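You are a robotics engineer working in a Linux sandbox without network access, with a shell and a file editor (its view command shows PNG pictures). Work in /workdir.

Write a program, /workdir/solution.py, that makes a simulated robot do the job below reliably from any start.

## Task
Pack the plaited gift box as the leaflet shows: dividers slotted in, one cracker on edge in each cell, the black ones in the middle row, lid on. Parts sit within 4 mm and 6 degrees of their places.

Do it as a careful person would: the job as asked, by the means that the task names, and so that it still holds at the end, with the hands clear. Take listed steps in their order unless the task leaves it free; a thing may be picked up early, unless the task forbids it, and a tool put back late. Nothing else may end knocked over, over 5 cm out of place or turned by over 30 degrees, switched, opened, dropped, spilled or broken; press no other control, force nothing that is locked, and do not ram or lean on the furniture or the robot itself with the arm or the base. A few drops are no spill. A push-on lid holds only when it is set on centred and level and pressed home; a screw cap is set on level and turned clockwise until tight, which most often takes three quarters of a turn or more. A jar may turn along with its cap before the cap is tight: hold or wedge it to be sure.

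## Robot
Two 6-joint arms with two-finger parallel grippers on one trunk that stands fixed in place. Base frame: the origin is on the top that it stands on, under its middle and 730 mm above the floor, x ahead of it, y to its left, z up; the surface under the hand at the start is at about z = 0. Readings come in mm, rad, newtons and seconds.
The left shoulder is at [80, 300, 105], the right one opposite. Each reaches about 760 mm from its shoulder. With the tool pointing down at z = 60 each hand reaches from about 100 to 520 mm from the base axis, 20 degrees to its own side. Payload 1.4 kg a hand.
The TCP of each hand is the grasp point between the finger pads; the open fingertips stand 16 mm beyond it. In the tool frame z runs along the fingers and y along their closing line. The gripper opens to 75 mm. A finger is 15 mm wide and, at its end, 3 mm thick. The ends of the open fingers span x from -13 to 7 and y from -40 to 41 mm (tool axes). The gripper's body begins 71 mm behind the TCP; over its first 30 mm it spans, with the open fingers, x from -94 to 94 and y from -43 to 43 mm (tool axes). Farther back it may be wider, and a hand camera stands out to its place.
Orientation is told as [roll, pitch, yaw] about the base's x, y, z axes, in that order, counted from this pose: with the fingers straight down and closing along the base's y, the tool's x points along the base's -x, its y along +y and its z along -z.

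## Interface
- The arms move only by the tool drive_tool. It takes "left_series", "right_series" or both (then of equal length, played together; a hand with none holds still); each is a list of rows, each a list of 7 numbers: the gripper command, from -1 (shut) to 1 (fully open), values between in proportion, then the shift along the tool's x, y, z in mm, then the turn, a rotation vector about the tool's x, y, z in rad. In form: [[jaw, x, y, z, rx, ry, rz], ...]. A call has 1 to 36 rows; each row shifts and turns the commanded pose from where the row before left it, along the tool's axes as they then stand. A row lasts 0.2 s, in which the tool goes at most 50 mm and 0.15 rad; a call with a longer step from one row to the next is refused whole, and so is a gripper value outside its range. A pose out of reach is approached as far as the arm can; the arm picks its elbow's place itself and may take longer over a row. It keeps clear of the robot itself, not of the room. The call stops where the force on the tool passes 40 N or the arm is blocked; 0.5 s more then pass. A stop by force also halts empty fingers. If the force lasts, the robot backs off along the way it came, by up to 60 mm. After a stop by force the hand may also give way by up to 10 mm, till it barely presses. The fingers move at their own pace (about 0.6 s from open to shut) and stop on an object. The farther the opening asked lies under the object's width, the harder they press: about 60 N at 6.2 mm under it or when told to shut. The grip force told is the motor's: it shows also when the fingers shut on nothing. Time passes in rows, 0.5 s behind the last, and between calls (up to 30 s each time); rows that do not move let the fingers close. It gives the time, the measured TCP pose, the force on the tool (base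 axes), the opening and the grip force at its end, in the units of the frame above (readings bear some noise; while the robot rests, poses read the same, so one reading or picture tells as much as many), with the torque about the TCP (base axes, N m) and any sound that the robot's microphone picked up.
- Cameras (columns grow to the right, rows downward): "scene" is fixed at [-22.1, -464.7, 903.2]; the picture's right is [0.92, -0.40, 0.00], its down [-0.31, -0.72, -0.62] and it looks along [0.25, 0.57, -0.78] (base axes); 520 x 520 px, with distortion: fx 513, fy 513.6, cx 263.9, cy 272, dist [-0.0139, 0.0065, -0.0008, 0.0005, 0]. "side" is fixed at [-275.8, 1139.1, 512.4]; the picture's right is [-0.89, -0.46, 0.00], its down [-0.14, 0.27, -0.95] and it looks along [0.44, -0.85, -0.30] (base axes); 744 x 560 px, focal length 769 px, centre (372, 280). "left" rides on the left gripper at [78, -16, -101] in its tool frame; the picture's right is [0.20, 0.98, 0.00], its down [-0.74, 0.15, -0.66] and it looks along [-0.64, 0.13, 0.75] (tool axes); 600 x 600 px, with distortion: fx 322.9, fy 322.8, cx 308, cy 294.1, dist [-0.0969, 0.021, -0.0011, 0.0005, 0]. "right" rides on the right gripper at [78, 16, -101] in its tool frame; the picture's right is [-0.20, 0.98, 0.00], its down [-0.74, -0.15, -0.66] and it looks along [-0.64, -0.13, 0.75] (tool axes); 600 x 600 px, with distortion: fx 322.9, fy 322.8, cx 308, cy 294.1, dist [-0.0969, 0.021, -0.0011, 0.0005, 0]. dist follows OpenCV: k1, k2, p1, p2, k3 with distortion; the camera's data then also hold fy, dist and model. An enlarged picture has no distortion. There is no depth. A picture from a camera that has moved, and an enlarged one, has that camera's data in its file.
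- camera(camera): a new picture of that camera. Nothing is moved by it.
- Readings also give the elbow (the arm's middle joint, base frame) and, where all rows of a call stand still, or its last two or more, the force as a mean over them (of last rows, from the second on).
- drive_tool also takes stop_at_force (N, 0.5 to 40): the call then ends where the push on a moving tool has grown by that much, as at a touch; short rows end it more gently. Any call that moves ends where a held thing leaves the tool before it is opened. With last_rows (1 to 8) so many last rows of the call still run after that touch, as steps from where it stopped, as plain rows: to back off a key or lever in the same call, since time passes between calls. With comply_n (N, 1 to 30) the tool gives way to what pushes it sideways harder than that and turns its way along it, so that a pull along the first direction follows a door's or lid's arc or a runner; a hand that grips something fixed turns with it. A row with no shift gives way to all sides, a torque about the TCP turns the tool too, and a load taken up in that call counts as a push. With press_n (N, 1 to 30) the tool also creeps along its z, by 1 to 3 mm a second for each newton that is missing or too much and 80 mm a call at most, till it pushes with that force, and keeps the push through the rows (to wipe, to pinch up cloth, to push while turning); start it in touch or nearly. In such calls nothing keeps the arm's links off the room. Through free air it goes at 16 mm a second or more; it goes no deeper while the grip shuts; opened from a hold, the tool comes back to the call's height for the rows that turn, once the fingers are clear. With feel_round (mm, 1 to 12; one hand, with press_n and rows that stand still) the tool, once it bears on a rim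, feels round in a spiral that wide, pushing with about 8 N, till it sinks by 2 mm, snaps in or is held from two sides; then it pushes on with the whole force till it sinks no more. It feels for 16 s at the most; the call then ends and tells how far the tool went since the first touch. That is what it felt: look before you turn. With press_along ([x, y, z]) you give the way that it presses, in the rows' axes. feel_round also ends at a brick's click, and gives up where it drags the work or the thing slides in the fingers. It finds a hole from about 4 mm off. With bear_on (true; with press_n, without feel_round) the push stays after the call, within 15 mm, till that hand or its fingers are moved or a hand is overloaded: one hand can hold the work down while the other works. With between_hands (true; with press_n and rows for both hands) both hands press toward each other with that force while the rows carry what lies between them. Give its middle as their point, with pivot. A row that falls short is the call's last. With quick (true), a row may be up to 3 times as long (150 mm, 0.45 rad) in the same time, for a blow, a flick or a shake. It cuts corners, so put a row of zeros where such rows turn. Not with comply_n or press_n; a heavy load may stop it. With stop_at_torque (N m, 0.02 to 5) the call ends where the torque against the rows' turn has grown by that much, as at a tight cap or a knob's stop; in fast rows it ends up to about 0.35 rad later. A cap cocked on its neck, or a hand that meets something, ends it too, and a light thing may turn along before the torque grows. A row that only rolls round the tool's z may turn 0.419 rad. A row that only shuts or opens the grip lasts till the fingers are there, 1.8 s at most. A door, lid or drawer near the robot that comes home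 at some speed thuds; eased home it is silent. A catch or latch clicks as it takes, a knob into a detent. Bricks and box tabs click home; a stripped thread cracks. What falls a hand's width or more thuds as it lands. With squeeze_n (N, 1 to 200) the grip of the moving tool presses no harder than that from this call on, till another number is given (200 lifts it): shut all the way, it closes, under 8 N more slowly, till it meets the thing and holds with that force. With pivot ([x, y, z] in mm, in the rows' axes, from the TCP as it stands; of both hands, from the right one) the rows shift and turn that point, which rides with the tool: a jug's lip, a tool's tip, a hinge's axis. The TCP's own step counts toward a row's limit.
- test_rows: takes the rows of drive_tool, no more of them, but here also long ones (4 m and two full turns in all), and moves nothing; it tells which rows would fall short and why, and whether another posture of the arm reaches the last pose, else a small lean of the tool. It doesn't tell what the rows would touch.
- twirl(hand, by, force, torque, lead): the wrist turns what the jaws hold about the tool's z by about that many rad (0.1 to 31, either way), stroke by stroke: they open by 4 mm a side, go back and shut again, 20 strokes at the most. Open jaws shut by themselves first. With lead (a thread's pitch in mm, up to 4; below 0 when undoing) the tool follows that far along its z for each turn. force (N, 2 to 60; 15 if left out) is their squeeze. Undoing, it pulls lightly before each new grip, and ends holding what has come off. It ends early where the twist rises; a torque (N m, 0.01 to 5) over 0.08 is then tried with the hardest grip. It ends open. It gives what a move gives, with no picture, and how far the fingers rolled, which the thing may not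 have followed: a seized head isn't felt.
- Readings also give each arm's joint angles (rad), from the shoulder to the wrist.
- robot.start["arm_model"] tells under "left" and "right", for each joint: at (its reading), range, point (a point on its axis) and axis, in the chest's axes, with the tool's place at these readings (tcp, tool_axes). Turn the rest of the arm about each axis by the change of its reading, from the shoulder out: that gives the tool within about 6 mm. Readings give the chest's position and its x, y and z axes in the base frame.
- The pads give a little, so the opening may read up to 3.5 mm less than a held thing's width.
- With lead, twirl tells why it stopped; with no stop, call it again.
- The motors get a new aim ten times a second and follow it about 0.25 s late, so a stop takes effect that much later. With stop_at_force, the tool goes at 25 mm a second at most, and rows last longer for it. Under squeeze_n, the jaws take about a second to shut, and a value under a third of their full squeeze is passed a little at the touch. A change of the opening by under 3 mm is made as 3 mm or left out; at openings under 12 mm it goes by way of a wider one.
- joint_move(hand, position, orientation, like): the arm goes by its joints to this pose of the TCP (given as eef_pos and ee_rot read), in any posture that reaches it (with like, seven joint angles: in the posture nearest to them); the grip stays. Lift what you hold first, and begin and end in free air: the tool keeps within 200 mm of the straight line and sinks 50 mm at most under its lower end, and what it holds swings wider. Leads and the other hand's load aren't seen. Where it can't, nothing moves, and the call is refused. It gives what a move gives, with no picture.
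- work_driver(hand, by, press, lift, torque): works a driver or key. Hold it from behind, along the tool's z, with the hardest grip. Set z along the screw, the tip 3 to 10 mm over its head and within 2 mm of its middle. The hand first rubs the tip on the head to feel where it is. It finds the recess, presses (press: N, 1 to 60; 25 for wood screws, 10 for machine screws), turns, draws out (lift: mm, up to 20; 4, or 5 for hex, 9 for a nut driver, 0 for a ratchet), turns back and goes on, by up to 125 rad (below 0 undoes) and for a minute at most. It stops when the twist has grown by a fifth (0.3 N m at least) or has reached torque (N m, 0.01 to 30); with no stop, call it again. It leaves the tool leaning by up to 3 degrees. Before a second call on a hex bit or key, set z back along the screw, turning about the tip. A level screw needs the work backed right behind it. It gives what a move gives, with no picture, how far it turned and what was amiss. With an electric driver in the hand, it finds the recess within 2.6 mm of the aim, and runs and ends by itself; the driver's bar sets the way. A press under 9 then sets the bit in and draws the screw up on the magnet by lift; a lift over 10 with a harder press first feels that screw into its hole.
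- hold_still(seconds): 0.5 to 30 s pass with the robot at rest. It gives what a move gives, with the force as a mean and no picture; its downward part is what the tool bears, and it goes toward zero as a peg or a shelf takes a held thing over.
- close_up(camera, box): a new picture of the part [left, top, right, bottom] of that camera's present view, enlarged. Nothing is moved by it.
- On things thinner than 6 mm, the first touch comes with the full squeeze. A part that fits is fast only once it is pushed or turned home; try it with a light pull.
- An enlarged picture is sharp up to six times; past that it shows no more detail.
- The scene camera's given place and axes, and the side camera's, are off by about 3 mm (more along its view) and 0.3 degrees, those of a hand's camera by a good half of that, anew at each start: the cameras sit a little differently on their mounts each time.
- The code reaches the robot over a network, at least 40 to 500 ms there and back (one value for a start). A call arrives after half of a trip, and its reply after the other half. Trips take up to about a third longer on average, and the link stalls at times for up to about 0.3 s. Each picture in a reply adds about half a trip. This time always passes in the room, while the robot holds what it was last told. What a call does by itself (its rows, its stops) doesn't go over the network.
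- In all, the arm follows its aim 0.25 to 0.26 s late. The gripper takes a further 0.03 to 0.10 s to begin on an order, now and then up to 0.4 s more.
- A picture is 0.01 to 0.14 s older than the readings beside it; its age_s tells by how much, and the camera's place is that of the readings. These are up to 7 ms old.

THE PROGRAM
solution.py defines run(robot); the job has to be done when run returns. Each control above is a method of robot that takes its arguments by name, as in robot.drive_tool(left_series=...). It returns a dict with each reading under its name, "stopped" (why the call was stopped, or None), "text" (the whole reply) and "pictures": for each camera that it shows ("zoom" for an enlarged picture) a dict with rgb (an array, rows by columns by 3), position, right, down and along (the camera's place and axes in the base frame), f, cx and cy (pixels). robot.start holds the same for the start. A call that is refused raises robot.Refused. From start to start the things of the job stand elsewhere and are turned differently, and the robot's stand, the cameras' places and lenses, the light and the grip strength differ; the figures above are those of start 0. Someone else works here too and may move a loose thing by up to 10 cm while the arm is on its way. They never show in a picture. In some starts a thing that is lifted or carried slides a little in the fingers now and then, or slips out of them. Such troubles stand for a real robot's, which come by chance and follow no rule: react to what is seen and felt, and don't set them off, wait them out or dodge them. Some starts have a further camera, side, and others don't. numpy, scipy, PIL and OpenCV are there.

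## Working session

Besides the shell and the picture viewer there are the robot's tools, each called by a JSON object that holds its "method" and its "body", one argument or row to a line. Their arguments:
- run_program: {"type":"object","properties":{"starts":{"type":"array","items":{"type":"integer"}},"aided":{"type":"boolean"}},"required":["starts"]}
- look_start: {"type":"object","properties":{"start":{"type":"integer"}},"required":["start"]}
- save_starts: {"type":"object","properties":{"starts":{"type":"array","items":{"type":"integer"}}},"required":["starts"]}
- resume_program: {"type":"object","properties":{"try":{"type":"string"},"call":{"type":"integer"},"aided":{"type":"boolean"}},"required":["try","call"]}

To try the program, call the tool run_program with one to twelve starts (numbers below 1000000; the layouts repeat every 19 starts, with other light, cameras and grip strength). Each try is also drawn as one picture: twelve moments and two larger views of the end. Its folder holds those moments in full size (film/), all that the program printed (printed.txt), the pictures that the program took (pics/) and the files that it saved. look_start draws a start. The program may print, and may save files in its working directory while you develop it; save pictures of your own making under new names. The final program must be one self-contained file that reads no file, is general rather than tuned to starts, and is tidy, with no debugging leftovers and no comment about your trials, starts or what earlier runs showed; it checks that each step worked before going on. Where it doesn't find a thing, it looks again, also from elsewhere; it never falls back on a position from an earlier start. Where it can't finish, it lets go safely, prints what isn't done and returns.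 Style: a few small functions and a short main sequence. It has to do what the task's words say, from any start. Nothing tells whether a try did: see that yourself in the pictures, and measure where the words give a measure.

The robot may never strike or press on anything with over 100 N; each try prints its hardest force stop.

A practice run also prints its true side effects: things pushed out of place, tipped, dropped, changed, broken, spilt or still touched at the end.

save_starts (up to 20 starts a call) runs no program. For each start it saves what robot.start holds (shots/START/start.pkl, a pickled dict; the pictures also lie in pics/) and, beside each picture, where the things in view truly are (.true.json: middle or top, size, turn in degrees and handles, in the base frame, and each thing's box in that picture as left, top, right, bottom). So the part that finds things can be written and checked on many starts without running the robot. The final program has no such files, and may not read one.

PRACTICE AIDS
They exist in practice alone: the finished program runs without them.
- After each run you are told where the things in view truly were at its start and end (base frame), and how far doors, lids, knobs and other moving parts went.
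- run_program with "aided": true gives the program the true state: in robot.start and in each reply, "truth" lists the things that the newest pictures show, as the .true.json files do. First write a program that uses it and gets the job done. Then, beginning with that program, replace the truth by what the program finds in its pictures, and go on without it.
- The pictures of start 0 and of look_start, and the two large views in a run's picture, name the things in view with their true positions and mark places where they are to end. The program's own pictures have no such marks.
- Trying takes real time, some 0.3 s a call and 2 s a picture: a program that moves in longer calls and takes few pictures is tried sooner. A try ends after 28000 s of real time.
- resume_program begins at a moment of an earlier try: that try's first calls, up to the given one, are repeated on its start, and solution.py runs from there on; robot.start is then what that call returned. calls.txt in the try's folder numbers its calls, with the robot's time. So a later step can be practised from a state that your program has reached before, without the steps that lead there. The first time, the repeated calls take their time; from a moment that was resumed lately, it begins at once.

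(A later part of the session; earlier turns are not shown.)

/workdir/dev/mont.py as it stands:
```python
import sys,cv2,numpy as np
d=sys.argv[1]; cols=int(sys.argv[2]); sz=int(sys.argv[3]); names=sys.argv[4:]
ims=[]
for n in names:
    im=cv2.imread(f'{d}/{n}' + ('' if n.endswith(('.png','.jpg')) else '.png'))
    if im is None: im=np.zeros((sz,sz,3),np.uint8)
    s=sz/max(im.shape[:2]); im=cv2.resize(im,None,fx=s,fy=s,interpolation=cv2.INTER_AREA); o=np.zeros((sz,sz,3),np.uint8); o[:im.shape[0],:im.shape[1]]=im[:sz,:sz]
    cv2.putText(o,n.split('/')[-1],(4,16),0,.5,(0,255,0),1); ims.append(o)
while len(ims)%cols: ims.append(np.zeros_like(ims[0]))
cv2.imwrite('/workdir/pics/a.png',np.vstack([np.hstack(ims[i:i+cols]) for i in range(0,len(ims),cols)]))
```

```bash
cd /workdir; sed -n 1,260p runs/006_start0/printed.txt | cut -c1-190; ls runs/006_start0 | head -100 | tr '\n' ' '
```

```text
== long1
  l t1 n1 sum [0. 0. 0.] at [392.3 296.1 114. ] F [-0.7, -0.1, -0.2] op 26.4 0.0  
  l t6 n19 sum [-31.4  57.2  -9. ] at [449.7 307.2 122. ] F [-1.8, 0.9, -1.6] op 26.4 0.1  
   fit 001 block          sc 0.56 n 590 d [12.  -2.3 -5. ] [-0.8  3.8 -1.2]
  l t7 n2 sum [ 2.3  6.1 43.7] at [449.9 306.4  84.6] F [0.5, 0.9, 1.0] op 26.4 0.1  
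   fit 002 block          sc 0.62 n 447 d [-2.4  0.2 -1. ] [-0.3 -0.5  0. ]
   fit 002 long1          sc 0.70 n 152 d [ 0.  -0.   0.1] [-0.1 -0.  -0. ]
  l t8 n4 sum [ 4.3  0.4 29.7] at [451.1 304.8  55.9] F [0.0, 0.4, 1.1] op 26.4 0.1  
   fit 003 block          sc 0.63 n 383 d [-0.2 -0.9  0.1] [ 0.1 -0.1 -0.1]
  l t9 n1 sum [ 1.9 -0.8  8.8] at [450.  306.5  47.2] F [0.4, 1.1, 1.3] op 26.4 0.0  
   fit 004 block          sc 0.63 n 363 d [-0.4  0.9  0.2] [0.1 0.  0.1]
grasp err [-0.6  0.1 -0.1 -0.1 -0.1  0.2]
  l t10 n1 sum [0. 0. 0.] at [449.7 304.9  45.9] F [0.2, -0.4, 0.2] op 2.0 59.7  
   fit 005 block          sc 0.57 n 271 d [-0.2 -0.2 -0.5] [-0.2 -0.7 -0.2]
  l t12 n4 sum [ -5.2  -1.8 -29.5] at [449.2 306.3  69.5] F [-1.6, -0.2, -0.1] op 2.0 60.2  
  l t13 n2 sum [ -8.7  -3.6 -49.1] at [447.7 305.7 119.2] F [-1.9, -0.4, -0.6] op 2.0 60.5  
   fit 006 long1          sc 0.72 n 75 d [ 0.3  0.8 -2.5] [0.7 0.3 0.1]
   hold [-0.8 -1.5  3.7  0.2 -0.4 -0.3]
  l t15 n10 sum [-229.1 -125.4   40.9] at [307.4  80.  128.2] F [2.3, -2.5, 0.3] op 2.0 59.8  
   fit 007 box            sc 0.40 n 673 d [8.4 6.4 4.4] [2.  2.  0.5]
   fit 007 long1          sc 0.57 n 73 d [ 0.2 -0.2 -1.1] [-0.  -0.3  0.1]
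   hold [-0.9 -1.3  4.8  0.3 -0.1 -0.4]
ERR [11.7 -3.9 81.4  2.2 -2.5 -0.8] -> 60
  l t17 n5 sum [13.2  6.2 18.6] at [305.5  80.  108.8] F [-2.1, 1.4, -0.7] op 2.0 60.5  
   fit 008 box            sc 0.41 n 744 d [ 1.2 -0.4 -0.5] [0.3 0.5 0. ]
   fit 008 long1          sc 0.50 n 73 d [ 0.1 -0.1 -0.6] [0. 0. 0.]
   hold [-1.1 -1.1  5.4  0.2 -0.1 -0.4]
ERR [ 0.6 -0.8 63.8  0.7 -0.6 -0.1] -> 50
  l t18 n3 sum [ 2.   2.4 13.4] at [305.3  80.7  96.1] F [-1.0, -0.1, -1.6] op 2.0 60.1  
   fit 009 box            sc 0.42 n 772 d [-1.1 -1.1  1.2] [0.2 0.1 0.1]
   fit 009 long1          sc 0.37 n 72 d [-0.   0.  -0.2] [ 0.  -0.1 -0. ]
   hold [-1.1 -1.2  5.6  0.2 -0.1 -0.4]
ERR [-1.3  0.1 49.1  0.1 -0.1 -0. ] -> 50
  l t19 n1 sum [-1.5 -0.2 -0.7] at [306.2  81.1  95. ] F [-0.6, 0.1, -0.3] op 2.0 59.4  
   fit 010 box            sc 0.42 n 714 d [-4.6 -0.2 -0. ] [-0.  -1.6 -0.1]
   fit 010 long1          sc 0.37 n 72 d [-0.  -0.1 -0.2] [ 0.  -0.1  0. ]
   hold [-1.1 -1.1  5.7  0.2  0.1 -0.4]
ERR [-1.3  1.1 48.4 -1.6 -0.   0. ] -> 44
  l t20 n2 sum [-0.8 -1.7  4.7] at [307.   79.8  88.4] F [1.6, -1.4, -0.6] op 2.0 60.5  
   fit 011 box            sc 0.44 n 704 d [-1.  -0.   0.6] [-0.2 -0.7  0.1]
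   fit 011 long1          sc 0.37 n 71 d [ 0.1 -0.  -0.2] [0.1 0.1 0. ]
   hold [-1.1 -1.1  5.9  0.1 -0.  -0.5]
ERR [-0.4 -0.8 41.3 -1.6  0.4 -0.1] -> 40
  l t21 n1 sum [ 0.1 -0.1  1.4] at [305.4  80.   85.4] F [1.9, -2.3, 0.4] op 2.0 60.2  
   fit 012 box            sc 0.43 n 645 d [ 0.3 -0.7 -0.5] [ 0.2  0.  -0.2]
   fit 012 long1          sc 0.35 n 69 d [0. 0. 0.] [-0.1  0.2 -0. ]
   hold [-1.1 -1.1  5.9  0.2 -0.2 -0.5]
ERR [-0.5 -0.9 40.3  0.  -0.   0.3] -> 34
  l t23 n2 sum [0.3 1.2 6.3] at [305.6  80.4  82.5] F [-0.2, -0.2, 0.3] op 2.0 60.2  
   fit 013 box            sc 0.44 n 648 d [-0.4 -0.4 -0.1] [0.1 0.1 0.3]
   fit 013 long1          sc 0.34 n 67 d [ 0.   0.  -0.1] [ 0.  -0.1 -0. ]
   hold [-1.1 -1.1  6.1  0.1 -0.1 -0.5]
ERR [-0.4 -0.6 37.2  0.2 -0.3  0.1] -> 25
  l t24 n3 sum [ 0.9  1.4 12. ] at [306.1  80.5  72.2] F [-0.5, 0.4, 0.9] op 2.0 59.6  
   fit 014 box            sc 0.44 n 640 d [ 0.2  0.5 -0.5] [-0.2 -0.2 -0.3]
   fit 014 long1          sc 0.41 n 63 d [ 0.   0.  -0.1] [ 0.1 -0.1 -0. ]
   hold [-1.2 -1.1  6.2  0.1 -0.1 -0.5]
ERR [-0.5 -0.4 26.6 -0.1  0.   0. ] -> 12
  l t25 n3 sum [ 1.4  1.  14.5] at [306.1  80.2  57.8] F [-0.4, 1.8, 0.5] op 2.0 60.2  
   fit 015 box            sc 0.45 n 598 d [-0.1 -0.2 -0.1] [-0.  -0.1 -0.1]
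   fit 015 long1          sc 0.40 n 59 d [-0.1  0.1  0.1] [-0.1 -0.1  0. ]
   hold [-1.1 -1.2  6.   0.2 -0.  -0.5]
ERR [-0.6 -0.3 12.2 -0.3  0.2 -0. ] -> 4
  l t26 n2 sum [0.6 0.6 8.2] at [306.9  81.1  50.9] F [-2.0, 1.4, 3.3] op 2.0 60.3  
   fit 016 box            sc 0.46 n 583 d [ 0.4  0.7 -0.3] [-0.1 -0.1  0.2]
   fit 016 long1          sc 0.40 n 55 d [ 0.1 -0.   0.1] [-0. -0.  0.]
   hold [-1.2 -1.2  6.   0.2  0.  -0.5]
ERR [-0.7 -0.5  5.2 -0.4  0.3 -0.1] -> 0
  l t28 n2 sum [0.1 0.5 5.2] at [305.4  80.3  50.8] F [-0.4, 0.2, 3.2] op 2.0 59.9  
   fit 017 box            sc 0.46 n 581 d [-0.2 -0.2  0. ] [ 0.   0.  -0.1]
   fit 017 long1          sc 0.41 n 54 d [-0.5 -0.1  0. ] [-0.   0.1  0. ]
   hold [-0.7 -1.1  6.   0.2 -0.1 -0.6]
ERR [-0.2 -0.4  5.1  0.4  0.2 -0.1] -> -2
  l t29 n2 sum [0.8 0.9 7. ] at [306.2  80.9  50.6] F [-0.3, -0.6, 10.7] op 2.0 59.7  
   fit 018 box            sc 0.46 n 581 d [ 0.4  0.5 -0.2] [-0.1  0.1  0. ]
   fit 018 long1          sc 0.38 n 55 d [0.2 0.1 0. ] [-0.1 -0.1  0. ]
   hold [-0.9 -1.2  5.9  0.3  0.1 -0.6]
ERR [-0.3 -0.2  5.   0.4  0.1 -0.1]
  l t30 n1 sum [0. 0. 0.] at [303.5  82.2  51.7] F [-0.5, -0.4, -0.3] op 14.0 0.0  
  l t31 n3 sum [ -7.2  -3.1 -59.5] at [308.4  78.4  91.3] F [-0.9, 1.2, -0.8] op 14.0 0.0  
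   fit 019 box            sc 0.44 n 645 d [-0.7 -0.3  1.9] [0.6 0.3 0.2]
   fit 019 long1          sc 0.39 n 105 d [-0.  -0.4 -0.3] [-0.2 -0.1  0. ]
  l t33 n2 sum [ -3.8  -1.3 -29.7] at [309.9  76.8 120.5] F [-0.1, -0.3, -0.7] op 14.0 0.0  
== long2
  l t34 n1 sum [0. 0. 0.] at [309.7  76.5 120.8] F [0.1, -0.3, 0.3] op 26.0 0.1  
  l t36 n9 sum [230.3 165.6 -35.4] at [454.3 217.9 128.3] F [-0.6, 0.7, -0.2] op 26.0 0.0  
   fit 020 block          sc 0.66 n 231 d [-5.  -1.1 -2.2] [-2.  -0.9 -0.6]
  l t37 n4 sum [87.7 23.7 32.9] at [487.6 304.   84.6] F [-0.7, 0.6, 0.6] op 26.0 0.1  
   fit 021 block          sc 0.59 n 397 d [ 4.  -1.6 -4.2] [-0.6  1.2  0.1]
   fit 021 long2          sc 0.71 n 150 d [-0.1 -0.1  0. ] [-0.1 -0.   0. ]
  l t38 n4 sum [ 1.8  4.3 32.8] at [487.9 302.8  55.6] F [0.3, 0.5, 0.1] op 26.0 0.2  
   fit 022 block          sc 0.58 n 354 d [-0.9 -1.6  0.2] [-0.1 -0.2 -0.1]
  l t40 n1 sum [-0.4 -0.1  8.4] at [486.4 304.4  44.8] F [-2.9, -0.2, 0.2] op 26.0 0.0  
   fit 023 block          sc 0.56 n 332 d [-0.6  0.4  0.3] [-0.   0.1  0.2]
grasp err [ 1.5 -1.1  2.3  0.3 -0.3 -0. ]
  l t41 n1 sum [0. 0. 0.] at [487.2 302.4  44.3] F [-0.5, -0.1, 0.8] op 2.2 60.0  
   fit 024 block          sc 0.47 n 201 d [ 0.3 -1.1  0.1] [ 0.2 -0.2 -0.2]
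  l t42 n4 sum [ -5.3  -1.7 -29.5] at [488.  302.6  72.7] F [1.0, 0.1, -0.9] op 2.2 59.7  
  l t43 n3 sum [ -8.9  -3.  -49.1] at [487.5 304.2  93.3] F [1.1, -0.8, -0.5] op 2.2 59.9  
   fit 025 long2          sc 0.72 n 71 d [ 0.2  0.8 -1.7] [0.4 0.4 0.3]
   hold [ 0.6 -1.8  4.1 -0.  -0.9 -0.4]
  l t46 n10 sum [-234.7 -200.8   20.8] at [271.3  81.1 124.3] F [1.6, -1.1, 0.6] op 2.2 60.0  
   fit 026 box            sc 0.30 n 874 d [-0.9 -0.8  4. ] [ 2.1 -1.1  0.3]
   fit 026 long2          sc 0.43 n 71 d [ 0.2  0.  -0.2] [ 0. -0. -0.]
   hold [ 0.4 -1.8  4.3 -0.1 -0.8 -0.4]
ERR [ 4.7 -1.7 76.9 -1.4 -2.2 -0.6] -> 60
  l t47 n4 sum [ 6.   1.4 15.6] at [269.3  81.6 108. ] F [-0.1, -0.3, 0.3] op 2.2 60.3  
   fit 027 box            sc 0.28 n 876 d [ 0.2 -0.6 -0.2] [ 0.2 -0.3  0. ]
   fit 027 long2          sc 0.40 n 71 d [ 0.  -0.  -0.1] [ 0. -0. -0.]
   hold [ 0.4 -1.8  4.4 -0.1 -0.8 -0.4]
ERR [-0.1 -2.2 61.3 -0.2 -0.2  0.2] -> 50
  l t49 n3 sum [ 1.4  2.5 11.1] at [269.9  81.   99.9] F [-0.4, 0.0, 0.8] op 2.2 60.2  
   fit 028 box            sc 0.29 n 854 d [0.8 0.4 0.3] [0.1 0.3 0.1]
   fit 028 long2          sc 0.39 n 71 d [ 0.   0.  -0.1] [-0. -0. -0.]
   hold [ 0.4 -1.8  4.5 -0.1 -0.8 -0.4]
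ERR [ 1.5 -0.9 52.9  0.5 -0.5  0.2] -> 50
  l t50 n1 sum [1.6 1.3 2.5] at [271.1  81.7  96.5] F [0.1, -0.8, 0.3] op 2.2 59.8  
   fit 029 box            sc 0.28 n 859 d [1.1 0.7 0.3] [0.  0.2 0.1]
   fit 029 long2          sc 0.38 n 71 d [ 0.1 -0.  -0.1] [ 0. -0.  0.]
   hold [ 0.3 -1.7  4.5 -0.1 -0.8 -0.4]
ERR [ 0.7 -0.5 49.4  0.3 -0.1 -0.5] -> 44
  l t51 n2 sum [1.4 0.8 5.2] at [270.3  81.1  95.9] F [-0.7, -0.3, 2.7] op 2.2 60.6  
   fit 030 box            sc 0.27 n 859 d [ 0.1 -0.2  0.1] [0.1 0.1 0.1]
   fit 030 long2          sc 0.39 n 71 d [-0.  -0.  -0.1] [ 0. -0.  0.]
   hold [ 0.3 -1.7  4.6 -0.1 -0.8 -0.4]
ERR [ 0.7 -0.5 49.2  0.4 -0.2 -0.6] -> 40
  l t52 n2 sum [1.8 0.9 8.9] at [270.1  80.3  94.3] F [-1.5, 2.0, 7.5] op 2.2 59.9  
   fit 031 box            sc 0.26 n 851 d [-0.5 -4.4  3.4] [ 1.2 -0.3 -0. ]
   fit 031 long2          sc 0.37 n 71 d [ 0.1  0.  -0.3] [0.2 0.  0.1]
   hold [ 0.2 -1.8  4.9 -0.3 -0.8 -0.6]
ERR [ 0.2 -0.8 46.6 -0.5 -2.2 -0.1] -> 34
  l t53 n3 sum [ 0.4  0.9 12.2] at [268.9  83.6  84.6] F [-1.7, 2.6, 7.6] op 2.2 59.5  
   fit 032 box            sc 0.25 n 838 d [ 0.2 -3.5  2.6] [ 0.9  0.1 -0.4]
   fit 032 long2          sc 0.40 n 66 d [ 1.3 -0.3  0.6] [-0.4 -1.8 -0.7]
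   hold [-1.1 -1.5  4.2  0.   1.   0.1]
ERR [-3.3 -1.5 36.6 -0.3 -3.5  1.2] -> 25
  l t55 n3 sum [-4.4  2.  11.4] at [270.4  87.9  71. ] F [-1.1, 4.8, 7.5] op 2.2 60.1  
   fit 033 box            sc 0.25 n 807 d [ 0.8  2.4 -0.4] [-0.3  0.2 -0.1]
   fit 033 long2          sc 0.36 n 67 d [-0.4 -1.   1. ] [-0.3 -0.7 -0.1]
   hold [-0.8 -0.5  3.2  0.3  1.7  0.2]
ERR [-6.4 -1.4 22.3  0.6  1.5  0.5] -> 12
  l t56 n3 sum [-4.9  2.4 10.7] at [269.8  86.4  68.9] F [-2.4, 4.0, 14.0] op 2.0 60.0  
   fit 034 box            sc 0.24 n 788 d [-0.   3.2 -4.6] [-1.5  0.4  0.1]
   fit 034 long2          sc 0.34 n 74 d [-0.5 -0.1  0.2] [-0.2 -0.7 -0.2]
   hold [-0.3 -0.5  3.   0.5  2.4  0.4]
ERR [-6.  -1.2 22.1  0.6  2.6  0.7] -> 4
  l t57 n4 sum [-3.4  2.6 18.7] at [271.2  86.4  70.2] F [-1.5, 2.2, 25.6] op 2.0 59.3  
   fit 035 box            sc 0.25 n 778 d [ 1.6  1.5 -1.1] [-0.4  0.4  0.2]
   fit 035 long2          sc 0.37 n 74 d [ 0.5 -0.2  0.3] [-0.1 -0.5 -0.1]
   hold [-0.8 -0.3  2.7  0.6  2.8  0.5]
ERR [-6.  -1.1 21.5  1.5  1.7  0.6] -> 0
  l t59 n5 sum [-3.5  3.4 21.9] at [269.2  87.   66.1] F [-3.6, 4.7, 36.5] op 2.0 60.1  
   fit 036 box            sc 0.24 n 787 d [-0.5  0.2 -3.6] [ 0.6  0.6 -0. ]
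   fit 036 long2          sc 0.36 n 73 d [ 0.1  0.1 -0. ] [-0.  -0.3 -0. ]
   hold [-0.9 -0.3  2.7  0.6  3.1  0.6]
ERR [-5.6 -0.9 21.6  0.9  0.6  0.4] -> -2
  l t60 n5 sum [-3.9  3.2 23.8] at [270.4  89.7  79.1] F [-0.5, -0.9, 0.3] op 2.2 60.4 stopped in row 2 (left hand): the force on the tool passed its limit at 42 N (the readings are from aft
   fit 037 box            sc 0.23 n 833 d [-1.7  0.6  5.2] [-0.1 -1.1 -0. ]
   fit 037 long2          sc 0.37 n 72 d [0.8 0.2 0.2] [-0.2 -0.2 -0.1]
   hold [-1.6 -0.6  2.5  0.9  3.3  0.7]
ERR [-10.1  -1.2  24.    0.6   1.2   0.6]
  l t62 n1 sum [0. 0. 0.] at [271.9  86.6  68.2] F [-0.2, -0.4, 0.5] op 14.0 0.0  
  l t63 n3 sum [ -2.5  -2.8 -59.9] at [271.9  87.  121.7] F [-0.5, 0.6, -1.2] op 14.0 0.2  
   fit 038 box            sc 0.29 n 845 d [-0.8  1.8  0.7] [-0.  -0.4 -0.2]
   fit 038 long2          sc 0.41 n 139 d [0.1 1.9 2.7] [-2.  -0.7  1.8]
  l t64 n2 sum [ -1.2  -1.8 -29.9] at [272.2  84.7 153.2] F [-0.1, 1.7, -1.3] op 14.0 0.0  
== short
  l t65 n1 sum [0. 0. 0.] at [273.2  85.3 153.8] F [0.0, 0.1, 1.2] op 26.0 0.1  
  l t68 n10 sum [225.1 126.   -4. ] at [410.  302.5 126.4] F [2.1, -1.0, 0.3] op 26.0 0.1  
   fit 039 block          sc 0.55 n 324 d [ 4.9 -0.7  0.8] [-2.1  2.2 -0.5]
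  l t69 n2 sum [ 3.5  4.7 34.9] at [412.1 302.1  88.3] F [-1.4, -0.4, -1.3] op 26.0 0.0  
   fit 040 block          sc 0.49 n 270 d [-3.2  0.3 -4.7] [-0.3 -0.7  0.1]
   fit 040 short          sc 0.43 n 107 d [-0.6  0.1 -0. ] [ 0.3 -0.   0.1]
  l t70 n4 sum [ 8.2 -0.6 31.5] at [410.9 304.6  58.8] F [0.4, -1.6, 0.3] op 26.0 0.1  
   fit 041 block          sc 0.44 n 252 d [-0.7  0.8 -1.2] [-0.4 -0.2  0. ]
  l t71 n1 sum [1.1 0.8 7.1] at [413.2 304.2  53.1] F [2.5, -0.6, 0.1] op 26.0 0.1  
   fit 042 block          sc 0.43 n 247 d [-0.1  0.4 -1.1] [-0.3 -0.   0. ]
grasp err [ 0.1  1.5 -1.7 -0.1  0.3 -0.1]
  l t72 n1 sum [0. 0. 0.] at [411.9 303.7  53. ] F [-0.3, -0.2, 0.0] op 2.0 59.9  
   fit 043 block          sc 0.57 n 159 d [ 0.3 -0.8  0.2] [ 0.2 -0.3  0.5]
  l t74 n4 sum [ -6.6  -1.6 -29.2] at [410.1 304.3  78.3] F [0.9, 0.2, -1.6] op 2.0 60.1  
  l t75 n3 sum [-11.   -2.9 -48.7] at [410.  304.9 128.5] F [-2.8, -0.4, -1.9] op 2.0 60.0  
   fit 044 short          sc 0.42 n 56 d [-0.4  0.6 -1. ] [0.4 0.3 0.3]
   hold [ 0.3 -1.9 -0.1  0.2 -0.2  0.1]
  l t81 n27 sum [ -82.  -223.    15.7] at [284.6  68.2 132.7] F [-0.4, -0.1, 0.5] op 2.0 59.9  
   fit 045 box            sc 0.30 n 1204 d [-2.6  7.6 -2. ] [ 3.2 -0.8 -0.4]
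   fit 045 short          sc 0.60 n 57 d [-0.7 -0.   0.7] [-0.3 -0.4  0.2]
   hold [ 1.  -1.9 -0.8  0.5  0.1 -0.1]
ERR [  2.7 -13.8  75.8  -2.8   0.6   0.4] -> 60
  l t82 n4 sum [ 5.8 11.4 15.2] at [282.1  67.7 117.8] F [1.9, -0.9, 1.1] op 2.0 59.7  
   fit 046 box            sc 0.27 n 1164 d [-0.8  1.9 -3.5] [-0.1 -0.7 -0.6]
   fit 046 short          sc 0.59 n 57 d [ 0.2 -0.1  0.4] [0.  0.4 0.1]
   hold [ 0.8 -1.8 -1.2  0.5 -0.2 -0.2]
ERR [-2.  -1.3 62.4 -0.1  0.9  0.7] -> 50
  l t84 n3 sum [ 0.9  0.9 12.6] at [283.1  68.3 107.6] F [1.5, -2.1, 0.5] op 2.0 59.9  
   fit 047 box            sc 0.24 n 1156 d [-0.2 -1.5 -2.2] [ 0.5 -0.7  0.5]
   fit 047 short          sc 0.57 n 57 d [0.  0.  0.1] [-0.   0.1  0. ]
   hold [ 0.8 -1.8 -1.4  0.5 -0.4 -0.2]
ERR [-1.3 -0.4 50.6 -0.4  0.8 -0.5] -> 50
  l t85 n1 sum [-0.5 -0.1  0.8] at [283.2  67.7 107.4] F [1.0, 0.3, 1.9] op 2.0 59.9  
   fit 048 box            sc 0.25 n 1148 d [-2.  -3.5 -2. ] [ 0.8 -0.8  0.3]
   fit 048 short          sc 0.57 n 57 d [-0.  -0.1  0.1] [-0.  -0.   0.1]
   hold [ 0.8 -1.7 -1.4  0.5 -0.3 -0.3]
ERR [ 0.6  0.6 49.9 -0.7  0.8 -0.7] -> 44
  l t86 n2 sum [ 2.3 -1.5  5.6] at [283.3  69.7 107.5] F [1.1, -0.9, 3.3] op 2.0 60.2  
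   fit 049 box            sc 0.24 n 1144 d [-0.  -0.8 -0.8] [ 0.3 -0.1  0.2]
   fit 049 short          sc 0.56 n 58 d [-0.   0.   0.2] [-0.   0.1 -0. ]
   hold [ 0.8 -1.7 -1.6  0.5 -0.5 -0.3]
ERR [ 0.2  1.1 50.1 -0.5  0.1 -0.5] -> 40
  l t88 n3 sum [ 2.4 -2.   9.8] at [282.6  69.4 107.6] F [1.5, 0.5, 9.6] op 2.0 60.3  
   fit 050 box            sc 0.24 n 1141 d [ 0.   0.  -0.5] [ 0.1 -0.   0.1]
   fit 050 short          sc 0.57 n 57 d [0. 0. 0.] [0.  0.1 0. ]
   hold [ 0.8 -1.8 -1.6  0.5 -0.6 -0.3]
ERR [ 0.   0.8 50.2 -0.  -0.4 -0.1] -> 34
  l t89 n4 sum [ 3.1 -1.7 15.7] at [282.   69.2 107.2] F [-0.1, 2.5, 16.5] op 2.0 59.9  
   fit 051 box            sc 0.23 n 1142 d [ 0.6 -1.1 -0.3] [-0.   0.2  0. ]
   fit 051 short          sc 0.57 n 57 d [-0.2  0.   0.2] [ 0.  -0.1  0. ]
   hold [ 0.9 -1.8 -1.8  0.5 -0.5 -0.3]
ERR [ 0.2  1.2 50.  -1.  -1.6 -0.2] -> 25
  l t91 n5 sum [ 4.4 -3.2 24.3] at [281.6  70.6 103.6] F [-1.9, 4.1, 27.6] op 2.0 60.1  
   fit 052 box            sc 0.23 n 1144 d [ 0.5 -0.5 -2.7] [ 0.5  0.7 -0. ]
   fit 052 short          sc 0.57 n 57 d [-0.   0.1  0.2] [ 0.  -0.1 -0. ]
   hold [ 1.  -1.8 -2.   0.5 -0.4 -0.3]
ERR [ 1.   1.4 49.4 -1.  -1.9 -0.4] -> 12
  l t93 n8 sum [ 7.2 -4.3 36.3] at [280.1  76.3 112.8] F [0.3, 1.1, 1.8] op 2.0 60.1 stopped in row 6 (left hand): the force on the tool passed its limit at 43 N (the readings are from after
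   fit 053 box            sc 0.21 n 1173 d [-1.2  1.1  2.3] [-0.6 -0.9  0.1]
   fit 053 short          sc 0.60 n 60 d [ 0.   0.1 -0.7] [ 0.   1.3 -0.1]
   hold [ 0.9 -2.  -1.3  0.5 -1.7 -0.2]
ERR [-3.3  7.9 51.4  0.2  0.6 -0.9] -> 4
  l t96 n10 sum [  7.7 -10.4  46.4] at [282.1  71.8  96.5] F [-2.0, 4.8, 24.6] op 2.0 59.8  
   fit 054 box            sc 0.24 n 1085 d [ 1.7 -0.   0.3] [0.5 0.4 0. ]
   fit 054 short          sc 0.50 n 52 d [-0.6 -0.1 -0.3] [0.  0.2 0.1]
   hold [ 1.5 -1.9 -1.   0.4 -1.9 -0.3]
ERR [-0.3  1.9 39.9 -1.5 -1.2 -0.5] -> 0
  l t98 n8 sum [ 8.1 -5.  38.7] at [278.6  73.8 101. ] F [-0.3, 0.5, 1.7] op 2.0 59.7 stopped in row 7 (left hand): the force on the tool passed its limit at 43 N (the readings are from afte
   fit 055 box            sc 0.23 n 1103 d [-0.9  0.5 -1.2] [-0.6 -0.5 -0.1]
   fit 055 short          sc 0.50 n 57 d [ 0.1 -0.   0.2] [-0.1  0.2 -0.1]
   hold [ 1.5 -1.9 -1.2  0.5 -2.1 -0.3]
ERR [-3.2  5.5 44.2 -0.8 -0.3 -0.4] -> -2
  l t101 n10 sum [ 7.5 -8.1 45.4] at [278.4  74.   93.5] F [-4.4, 6.1, 28.2] op 2.0 59.9  
   fit 056 box            sc 0.24 n 1092 d [ 0.4  2.2 -3.5] [0.8 0.7 0.1]
   fit 056 short          sc 0.46 n 53 d [-0.1 -0.  -0.1] [0.1 0.2 0.1]
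   hold [ 1.5 -1.9 -1.   0.4 -2.3 -0.3]
ERR [-2.2  1.1 41.  -1.7 -1.3 -0.7]
  l t102 n1 sum [0. 0. 0.] at [285.1  65.3  60.9] F [0.8, 0.3, 7.2] op 14.0 0.0  
  l t103 n3 sum [-14.    3.7 -58.2] at [283.4  64.4 108.8] F [1.0, -0.8, 0.2] op 14.0 0.0  
   fit 057 box            sc 0.21 n 1142 d [-1.5  1.6  4.6] [-0.7 -0.9 -0.1]
   fit 057 short          sc 0.03 n 106 d [-0.   0.2  0.4] [-0.2  0.  -0. ]
  l t104 n2 sum [ -7.    1.9 -29.1] at [283.2  63.2 131. ] F [-0.5, 0.9, -1.5] op 14.0 0.0  
calls.txt end.png film film.png fits.pkl pics printed.txt seat_long1.png seat_long2.png seat_short.png solution.py v001.jpg v002.jpg v003.jpg v004.jpg v005.jpg v006.jpg v007.jpg v008.jpg v009.jpg v010.jpg v011.jpg v012.jpg v013.jpg v014.jpg v015.jpg v016.jpg v017.jpg v018.jpg v019.jpg v020.jpg v021.jpg v022.jpg v023.jpg v024.jpg v025.jpg v026.jpg v027.jpg v028.jpg v029.jpg v030.jpg v031.jpg v032.jpg v033.jpg v034.jpg v035.jpg v036.jpg v037.jpg v038.jpg v039.jpg v040.jpg v041.jpg v042.jpg v043.jpg v044.jpg v045.jpg v046.jpg v047.jpg v048.jpg v049.jpg v050.jpg v051.jpg v052.jpg v053.jpg v054.jpg v055.jpg v056.jpg v057.jpg 
```

```bash
cd /workdir; python3 dev/mont.py runs/006_start0 3 600 v006.jpg v010.jpg v017.jpg v019.jpg v029.jpg v032.jpg; cp pics/a.png pics/b.png;  python3 dev/mont.py runs/006_start0 3 600 seat_long1.png seat_long2.png end.png
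```

```text
(no output)
```

View /workdir/pics/b.png

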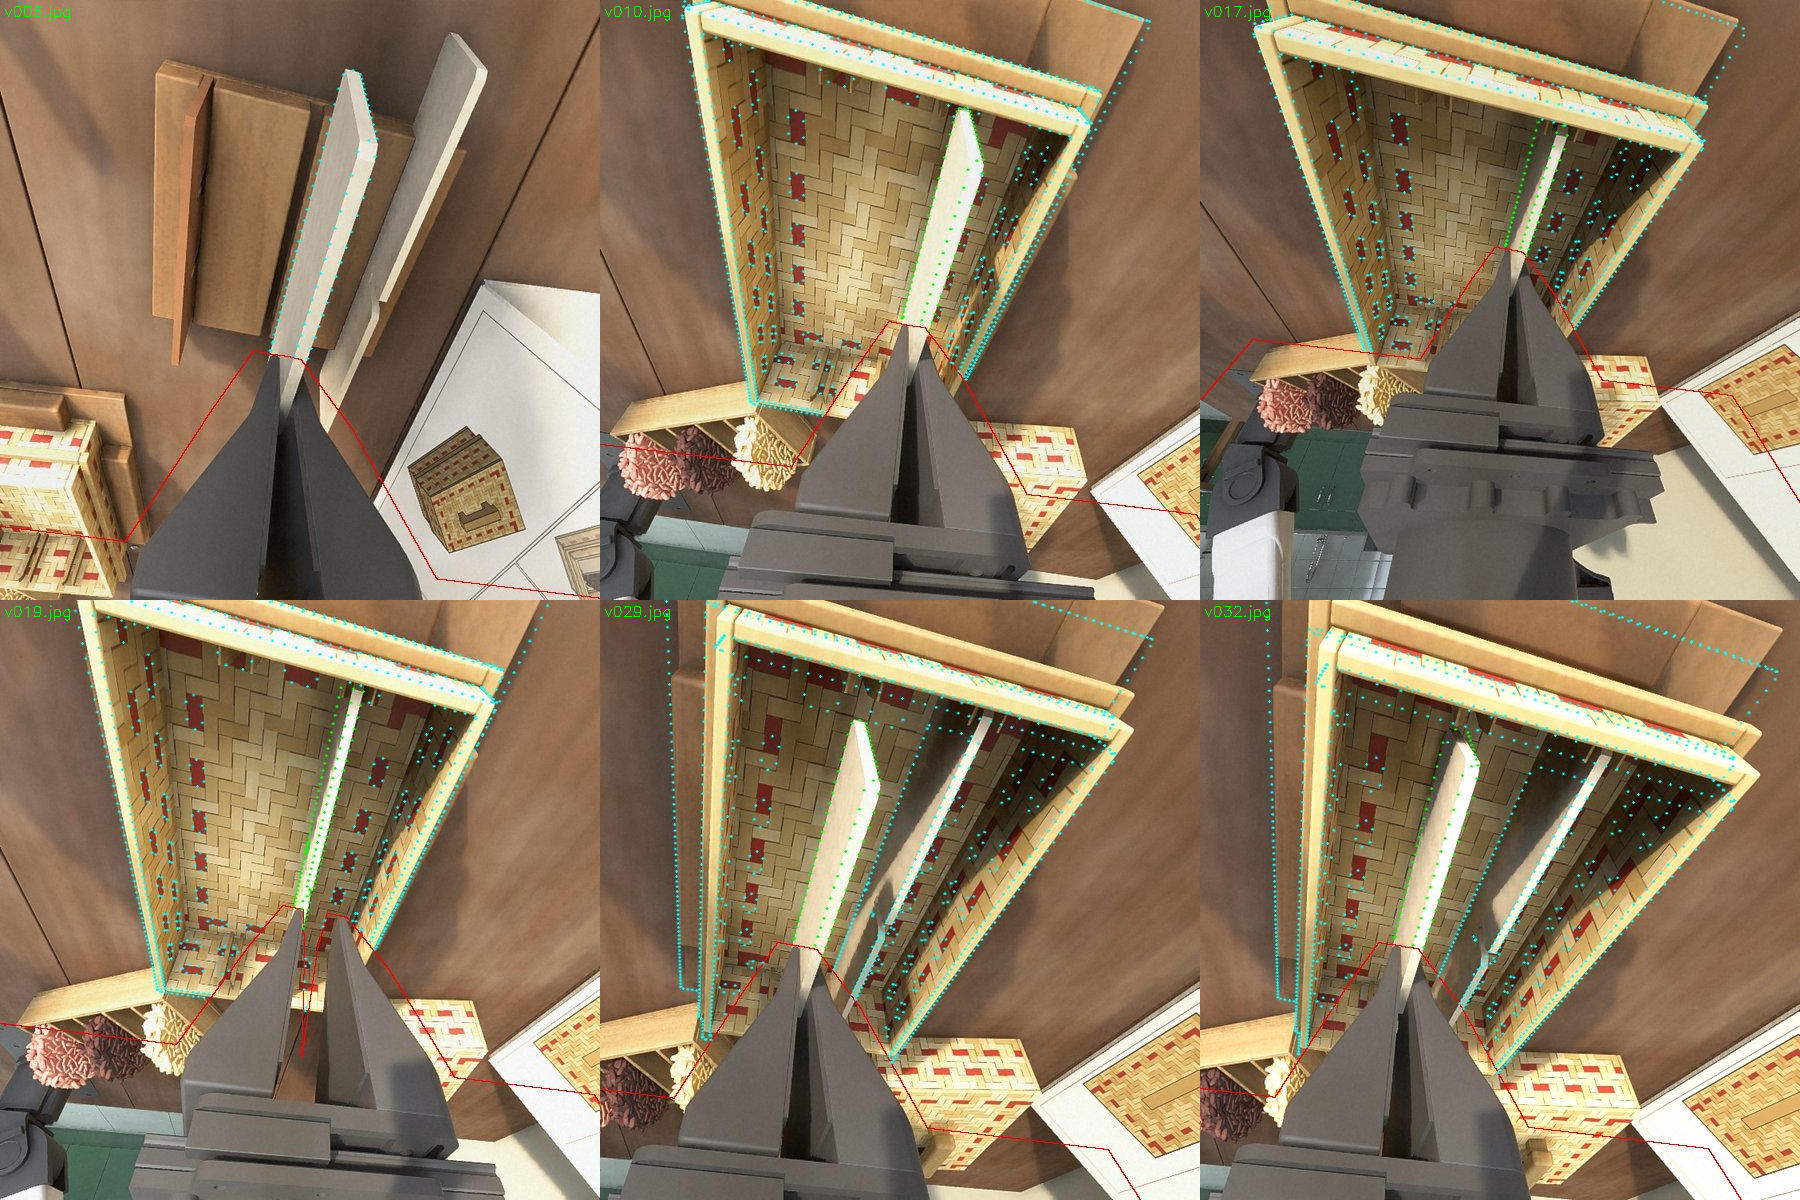

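View /workdir/pics/a.png

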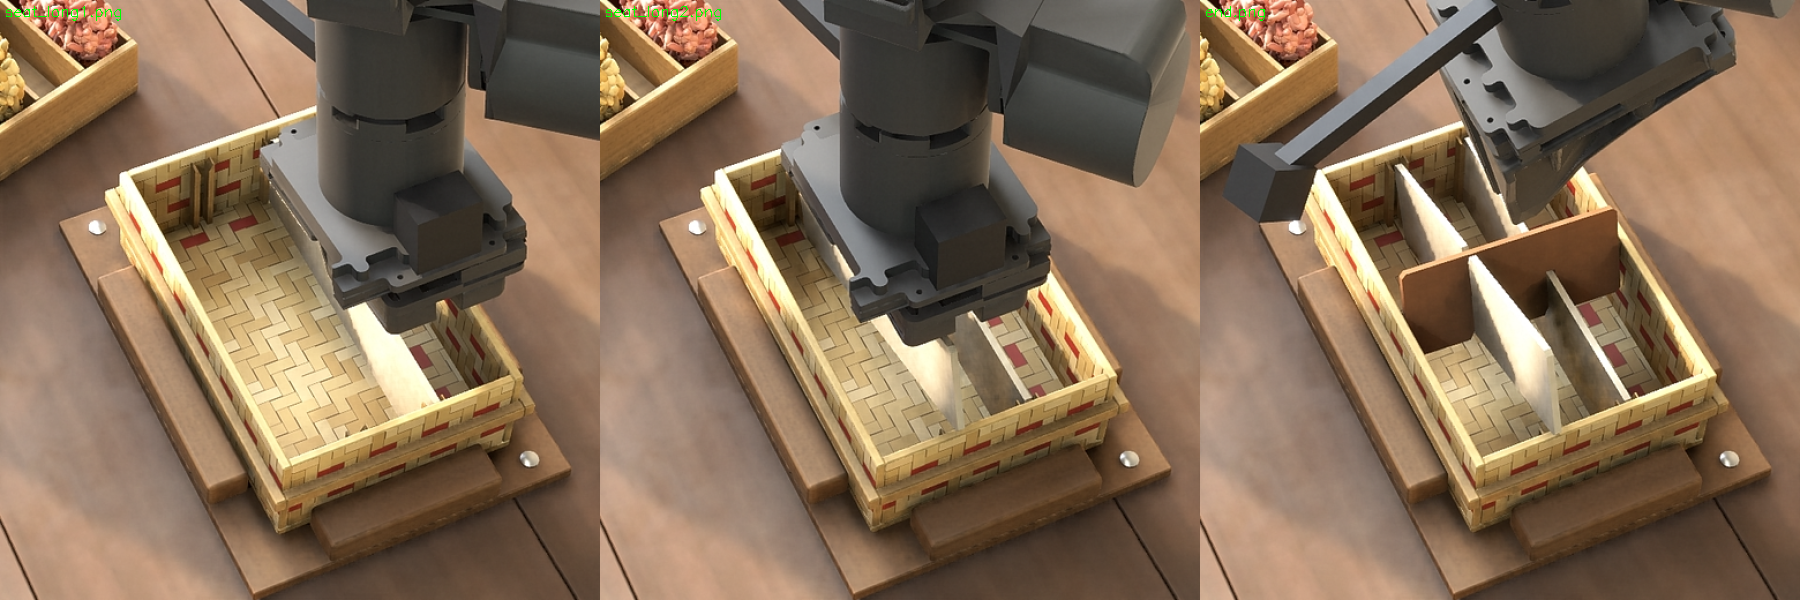

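```bash
cd /workdir; python3 dev/mont.py runs/006_start0 2 900 v012.jpg v029.jpg; python3 -c "
import cv2; print(cv2.imread('runs/006_start0/v029.jpg').shape)"; cat dev/fit1.py | head -60; cat dev/vt.py | head -60
```

```text
(600, 600, 3)
from vt import *
from scipy.spatial import ConvexHull
from scipy.ndimage import gaussian_filter1d
import itertools
COL=dict(table=(.25,.22,4.5),straw=(.14,.42,5.1),red=(.85,.2,4.1),wood=(.15,.40,5.1),cream=(.05,.11,5.2),brown=(.42,.45,4.7),block=(.30,.36,4.5),
         black=(.35,.03,3.8),yellow=(.15,.55,5.2),pink=(.5,.12,5.0),hand=(.03,.03,4.2),jig=(.30,.35,4.6))
COL={k:np.array(v)*[1,1,.25] for k,v in COL.items()}
def tf(T,P): return np.asarray(P,float)@T[:3,:3].T+T[:3,3]
def cuboid(lo,hi): return np.array(list(itertools.product(*zip(lo,hi))),float)
def slab(a,b,z0,z1): return cuboid((-a,-b,z0),(a,b,z1))
def walls(a,b,t,z0,z1): return [cuboid((-a,s*b,z0),(a,s*(b-t),z1)) for s in(-1,1)]+[cuboid((s*a,-b,z0),(s*(a-t),b,z1)) for s in(-1,1)]
class Shape:
    def __init__(s,parts,tiles=(),step=3.):
        s.parts=[]; E=[]
        for c,m in parts:
            h=ConvexHull(c); eq=h.equations.round(5)+0.; s.parts.append((np.unique(eq,axis=0).astype(np.float32),COL[m]))
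            for i,nb in enumerate(h.neighbors):
                for j in nb:
                    if j>i and eq[i,:3]@eq[j,:3]<.99: E.append(c[np.intersect1d(h.simplices[i],h.simplices[j])])
        ne=len(E)
        for q in tiles: E+=[(q[i],q[(i+1)%4]) for i in range(4)]
        P=[];D=[];I=[]
        for g,(a,b) in enumerate(np.array(E,float)):
            L=np.linalg.norm(b-a); n=max(1,int(L/(step if g<ne else 2*step)))
            for i in range(n): P.append(a+(b-a)*(i+.5)/n); D.append((b-a)/L); I.append(np.zeros(3) if g<ne else np.mean(tiles[(g-ne)//4],0)-(a+b)/2)
        s.P,s.D,s.I=np.array(P),np.array(D),np.array(I)
def cast(things,eye,d):
    """returns depth (in units of d), colour, owner"""
    near=np.full(len(d),np.inf,np.float32); col=np.tile(COL['table'],(len(d),1)); who=np.full(len(d),-1)
    for n,(sh,T) in enumerate(things):
        e=(eye-T[:3,3])@T[:3,:3]; dl=(d@T[:3,:3]).T.astype(np.float32)
        for E,c in sh.parts:
            b=E[:,:3]@dl+np.float32(1e-9); t=-(E[:,:3]@e+E[:,3]).astype(np.float32)[:,None]/b
            tin=np.where(b<0,t,0); t0=tin.max(0); hit=np.nonzero((t0<np.where(b>0,t,np.inf).min(0))&(t0<near)&(t0>0))[0]
            near[hit]=t0[hit]; who[hit]=n; col[hit]=c; col[hit,2]+=.1*(E[tin[:,hit].argmax(0),:3]@T[2,:3]-1)
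    return near,col,who
def features(v):
    if not hasattr(v,'F'):
        L=np.log(cv2.GaussianBlur(v.rgb.astype(np.float32),(0,0),.7)+6); v.F=np.dstack([L[...,0]-L[...,1],L[...,1]-L[...,2],L[...,1]*.25])
    return v.F
def rays(v,C,u): return np.c_[u,np.ones(len(u))]@np.linalg.inv(v.K).T@C[:3,:3].T
def samples(v,C,sh,T,others=(),masks=()):
    P=tf(T,sh.P); z=(P-C[:3,3])@C[:3,2]; u=v.px(P,C); ok=(z>20)&(u>3).all(1)&(u<np.array(v.rgb.shape[1::-1])-4).all(1)
    idx=np.nonzero(ok)[0]; things=[(sh,T),*others,*masks]
    idx=idx[cast(things,C[:3,3],rays(v,C,u[idx]))[0]>z[idx]-1.]
    P,u=P[idx],u[idx]; t=v.px(P+sh.D[idx]@T[:3,:3].T,C)-u; n=t[:,::-1]*[1,-1]/np.linalg.norm(t,axis=1,keepdims=True)
    (_,ca,wa),(_,cb,wb)=[cast(things,C[:3,3],rays(v,C,u+n*s)) for s in(1.2,-1.2)]
    e=ca-cb; ins=((v.px(P+sh.I[idx]@T[:3,:3].T,C)-u)*n).sum(1); tile=sh.I[idx].any(1)
    e[tile]=(np.sign(ins)*(np.abs(ins)>.8))[tile,None]*(COL['red']-COL['straw'])
    ok=(np.linalg.norm(e,axis=1)>.05)&(np.maximum(wa,wb)<=len(others))
    return P[ok],u[ok],t[ok],n[ok],e[ok]
def profiles(v,u,t,n,e,R):
    k=np.arange(-R-1,R+1.01,.5); pr=0
    for a in(-1,0,1):
        w=(u[:,None]+n[:,None]*k[None,:,None]+(t*a*.7)[:,None]).astype(np.float32)
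        pr=pr+cv2.remap(features(v),w[...,0],w[...,1],cv2.INTER_LINEAR,borderMode=cv2.BORDER_REPLICATE)/3
    g=pr[:,4:]-pr[:,:-4]; m=np.linalg.norm(e,axis=1,keepdims=True)
    a=np.einsum('nkc,nc->nk',g,e/m).clip(0); cos2=a**2/((g**2).sum(2)+1e-5)
    return k[2:-2],a,np.tanh(2*a/np.maximum(m,.15))*cos2,np.minimum(m[:,0]/.25,1)
def refine(v,C,sh,T,others=(),masks=(),R=(30,6,3),sd=(10,10,10,.05,.05,.05),pivot=None,seed=0):
import json,pickle,numpy as np,cv2
from kin import *
np.set_printoptions(precision=2,suppress=True,linewidth=160)
class View:
    def __init__(s,p):
        s.T=np.eye(4); R=np.c_[p['right'],p['down'],p['along']]; s.T[:3,:3]=Rot.from_matrix(R).as_matrix(); s.T[:3,3]=p['position']
        s.K=np.array([[p['f'],0,p['cx']-.5],[0,p.get('fy',p['f']),p['cy']-.5],[0,0,1]])
        s.rgb=np.ascontiguousarray(p['rgb'])
        if 'dist' in p: s.rgb=cv2.undistort(s.rgb,s.K,np.array(p['dist'],float))
        s.p=p
    def px(s,P,T=None):
        T=s.T if T is None else T
        c=(np.asarray(P,float)-T[:3,3])@T[:3,:3]@s.K.T
        return c[...,:2]/c[...,2:]
def loadpic(f):
    p=json.load(open(f+'.json')); p['rgb']=cv2.imread(f+'.png')[:,:,::-1]; return View(p)
def rect(v,o,a,b,ra,rb,s=4,T=None,grid=10):
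    A,B=np.meshgrid(np.arange(ra[0]*s,ra[1]*s+1)/s,np.arange(rb[0]*s,rb[1]*s+1)/s)
    P=np.array(o,float)+A[...,None]*np.array(a,float)+B[...,None]*np.array(b,float)
    u=v.px(P,T).astype(np.float32); im=cv2.remap(v.rgb,u[...,0],u[...,1],cv2.INTER_CUBIC)[:,:,::-1].copy()
    if grid:
        ov=im.copy()
        for x in range(int(np.ceil(ra[0]/grid))*grid,ra[1]+1,grid): cv2.line(ov,(int((x-ra[0])*s),0),(int((x-ra[0])*s),9999),(255,255,0),1); cv2.putText(im,str(x),(int((x-ra[0])*s)+2,12),0,.4,(0,255,0),1)
        for y in range(int(np.ceil(rb[0]/grid))*grid,rb[1]+1,grid): cv2.line(ov,(0,int((y-rb[0])*s)),(9999,int((y-rb[0])*s)),(255,255,0),1); cv2.putText(im,str(y),(2,int((y-rb[0])*s)-2),0,.4,(0,255,0),1)
        im=cv2.addWeighted(im,.7,ov,.3,0)
    return im
def save(*ims,cols=None,name='a'):
    H=max(i.shape[0] for i in ims); W=max(i.shape[1] for i in ims); cols=cols or len(ims)
    ims=[np.pad(i,((0,H-i.shape[0]),(0,W-i.shape[1]),(0,0))) for i in ims]
    while len(ims)%cols: ims.append(ims[0]*0)
    cv2.imwrite(f'/workdir/pics/{name}.png',np.vstack([np.hstack(ims[i:i+cols]) for i in range(0,len(ims),cols)]))
```

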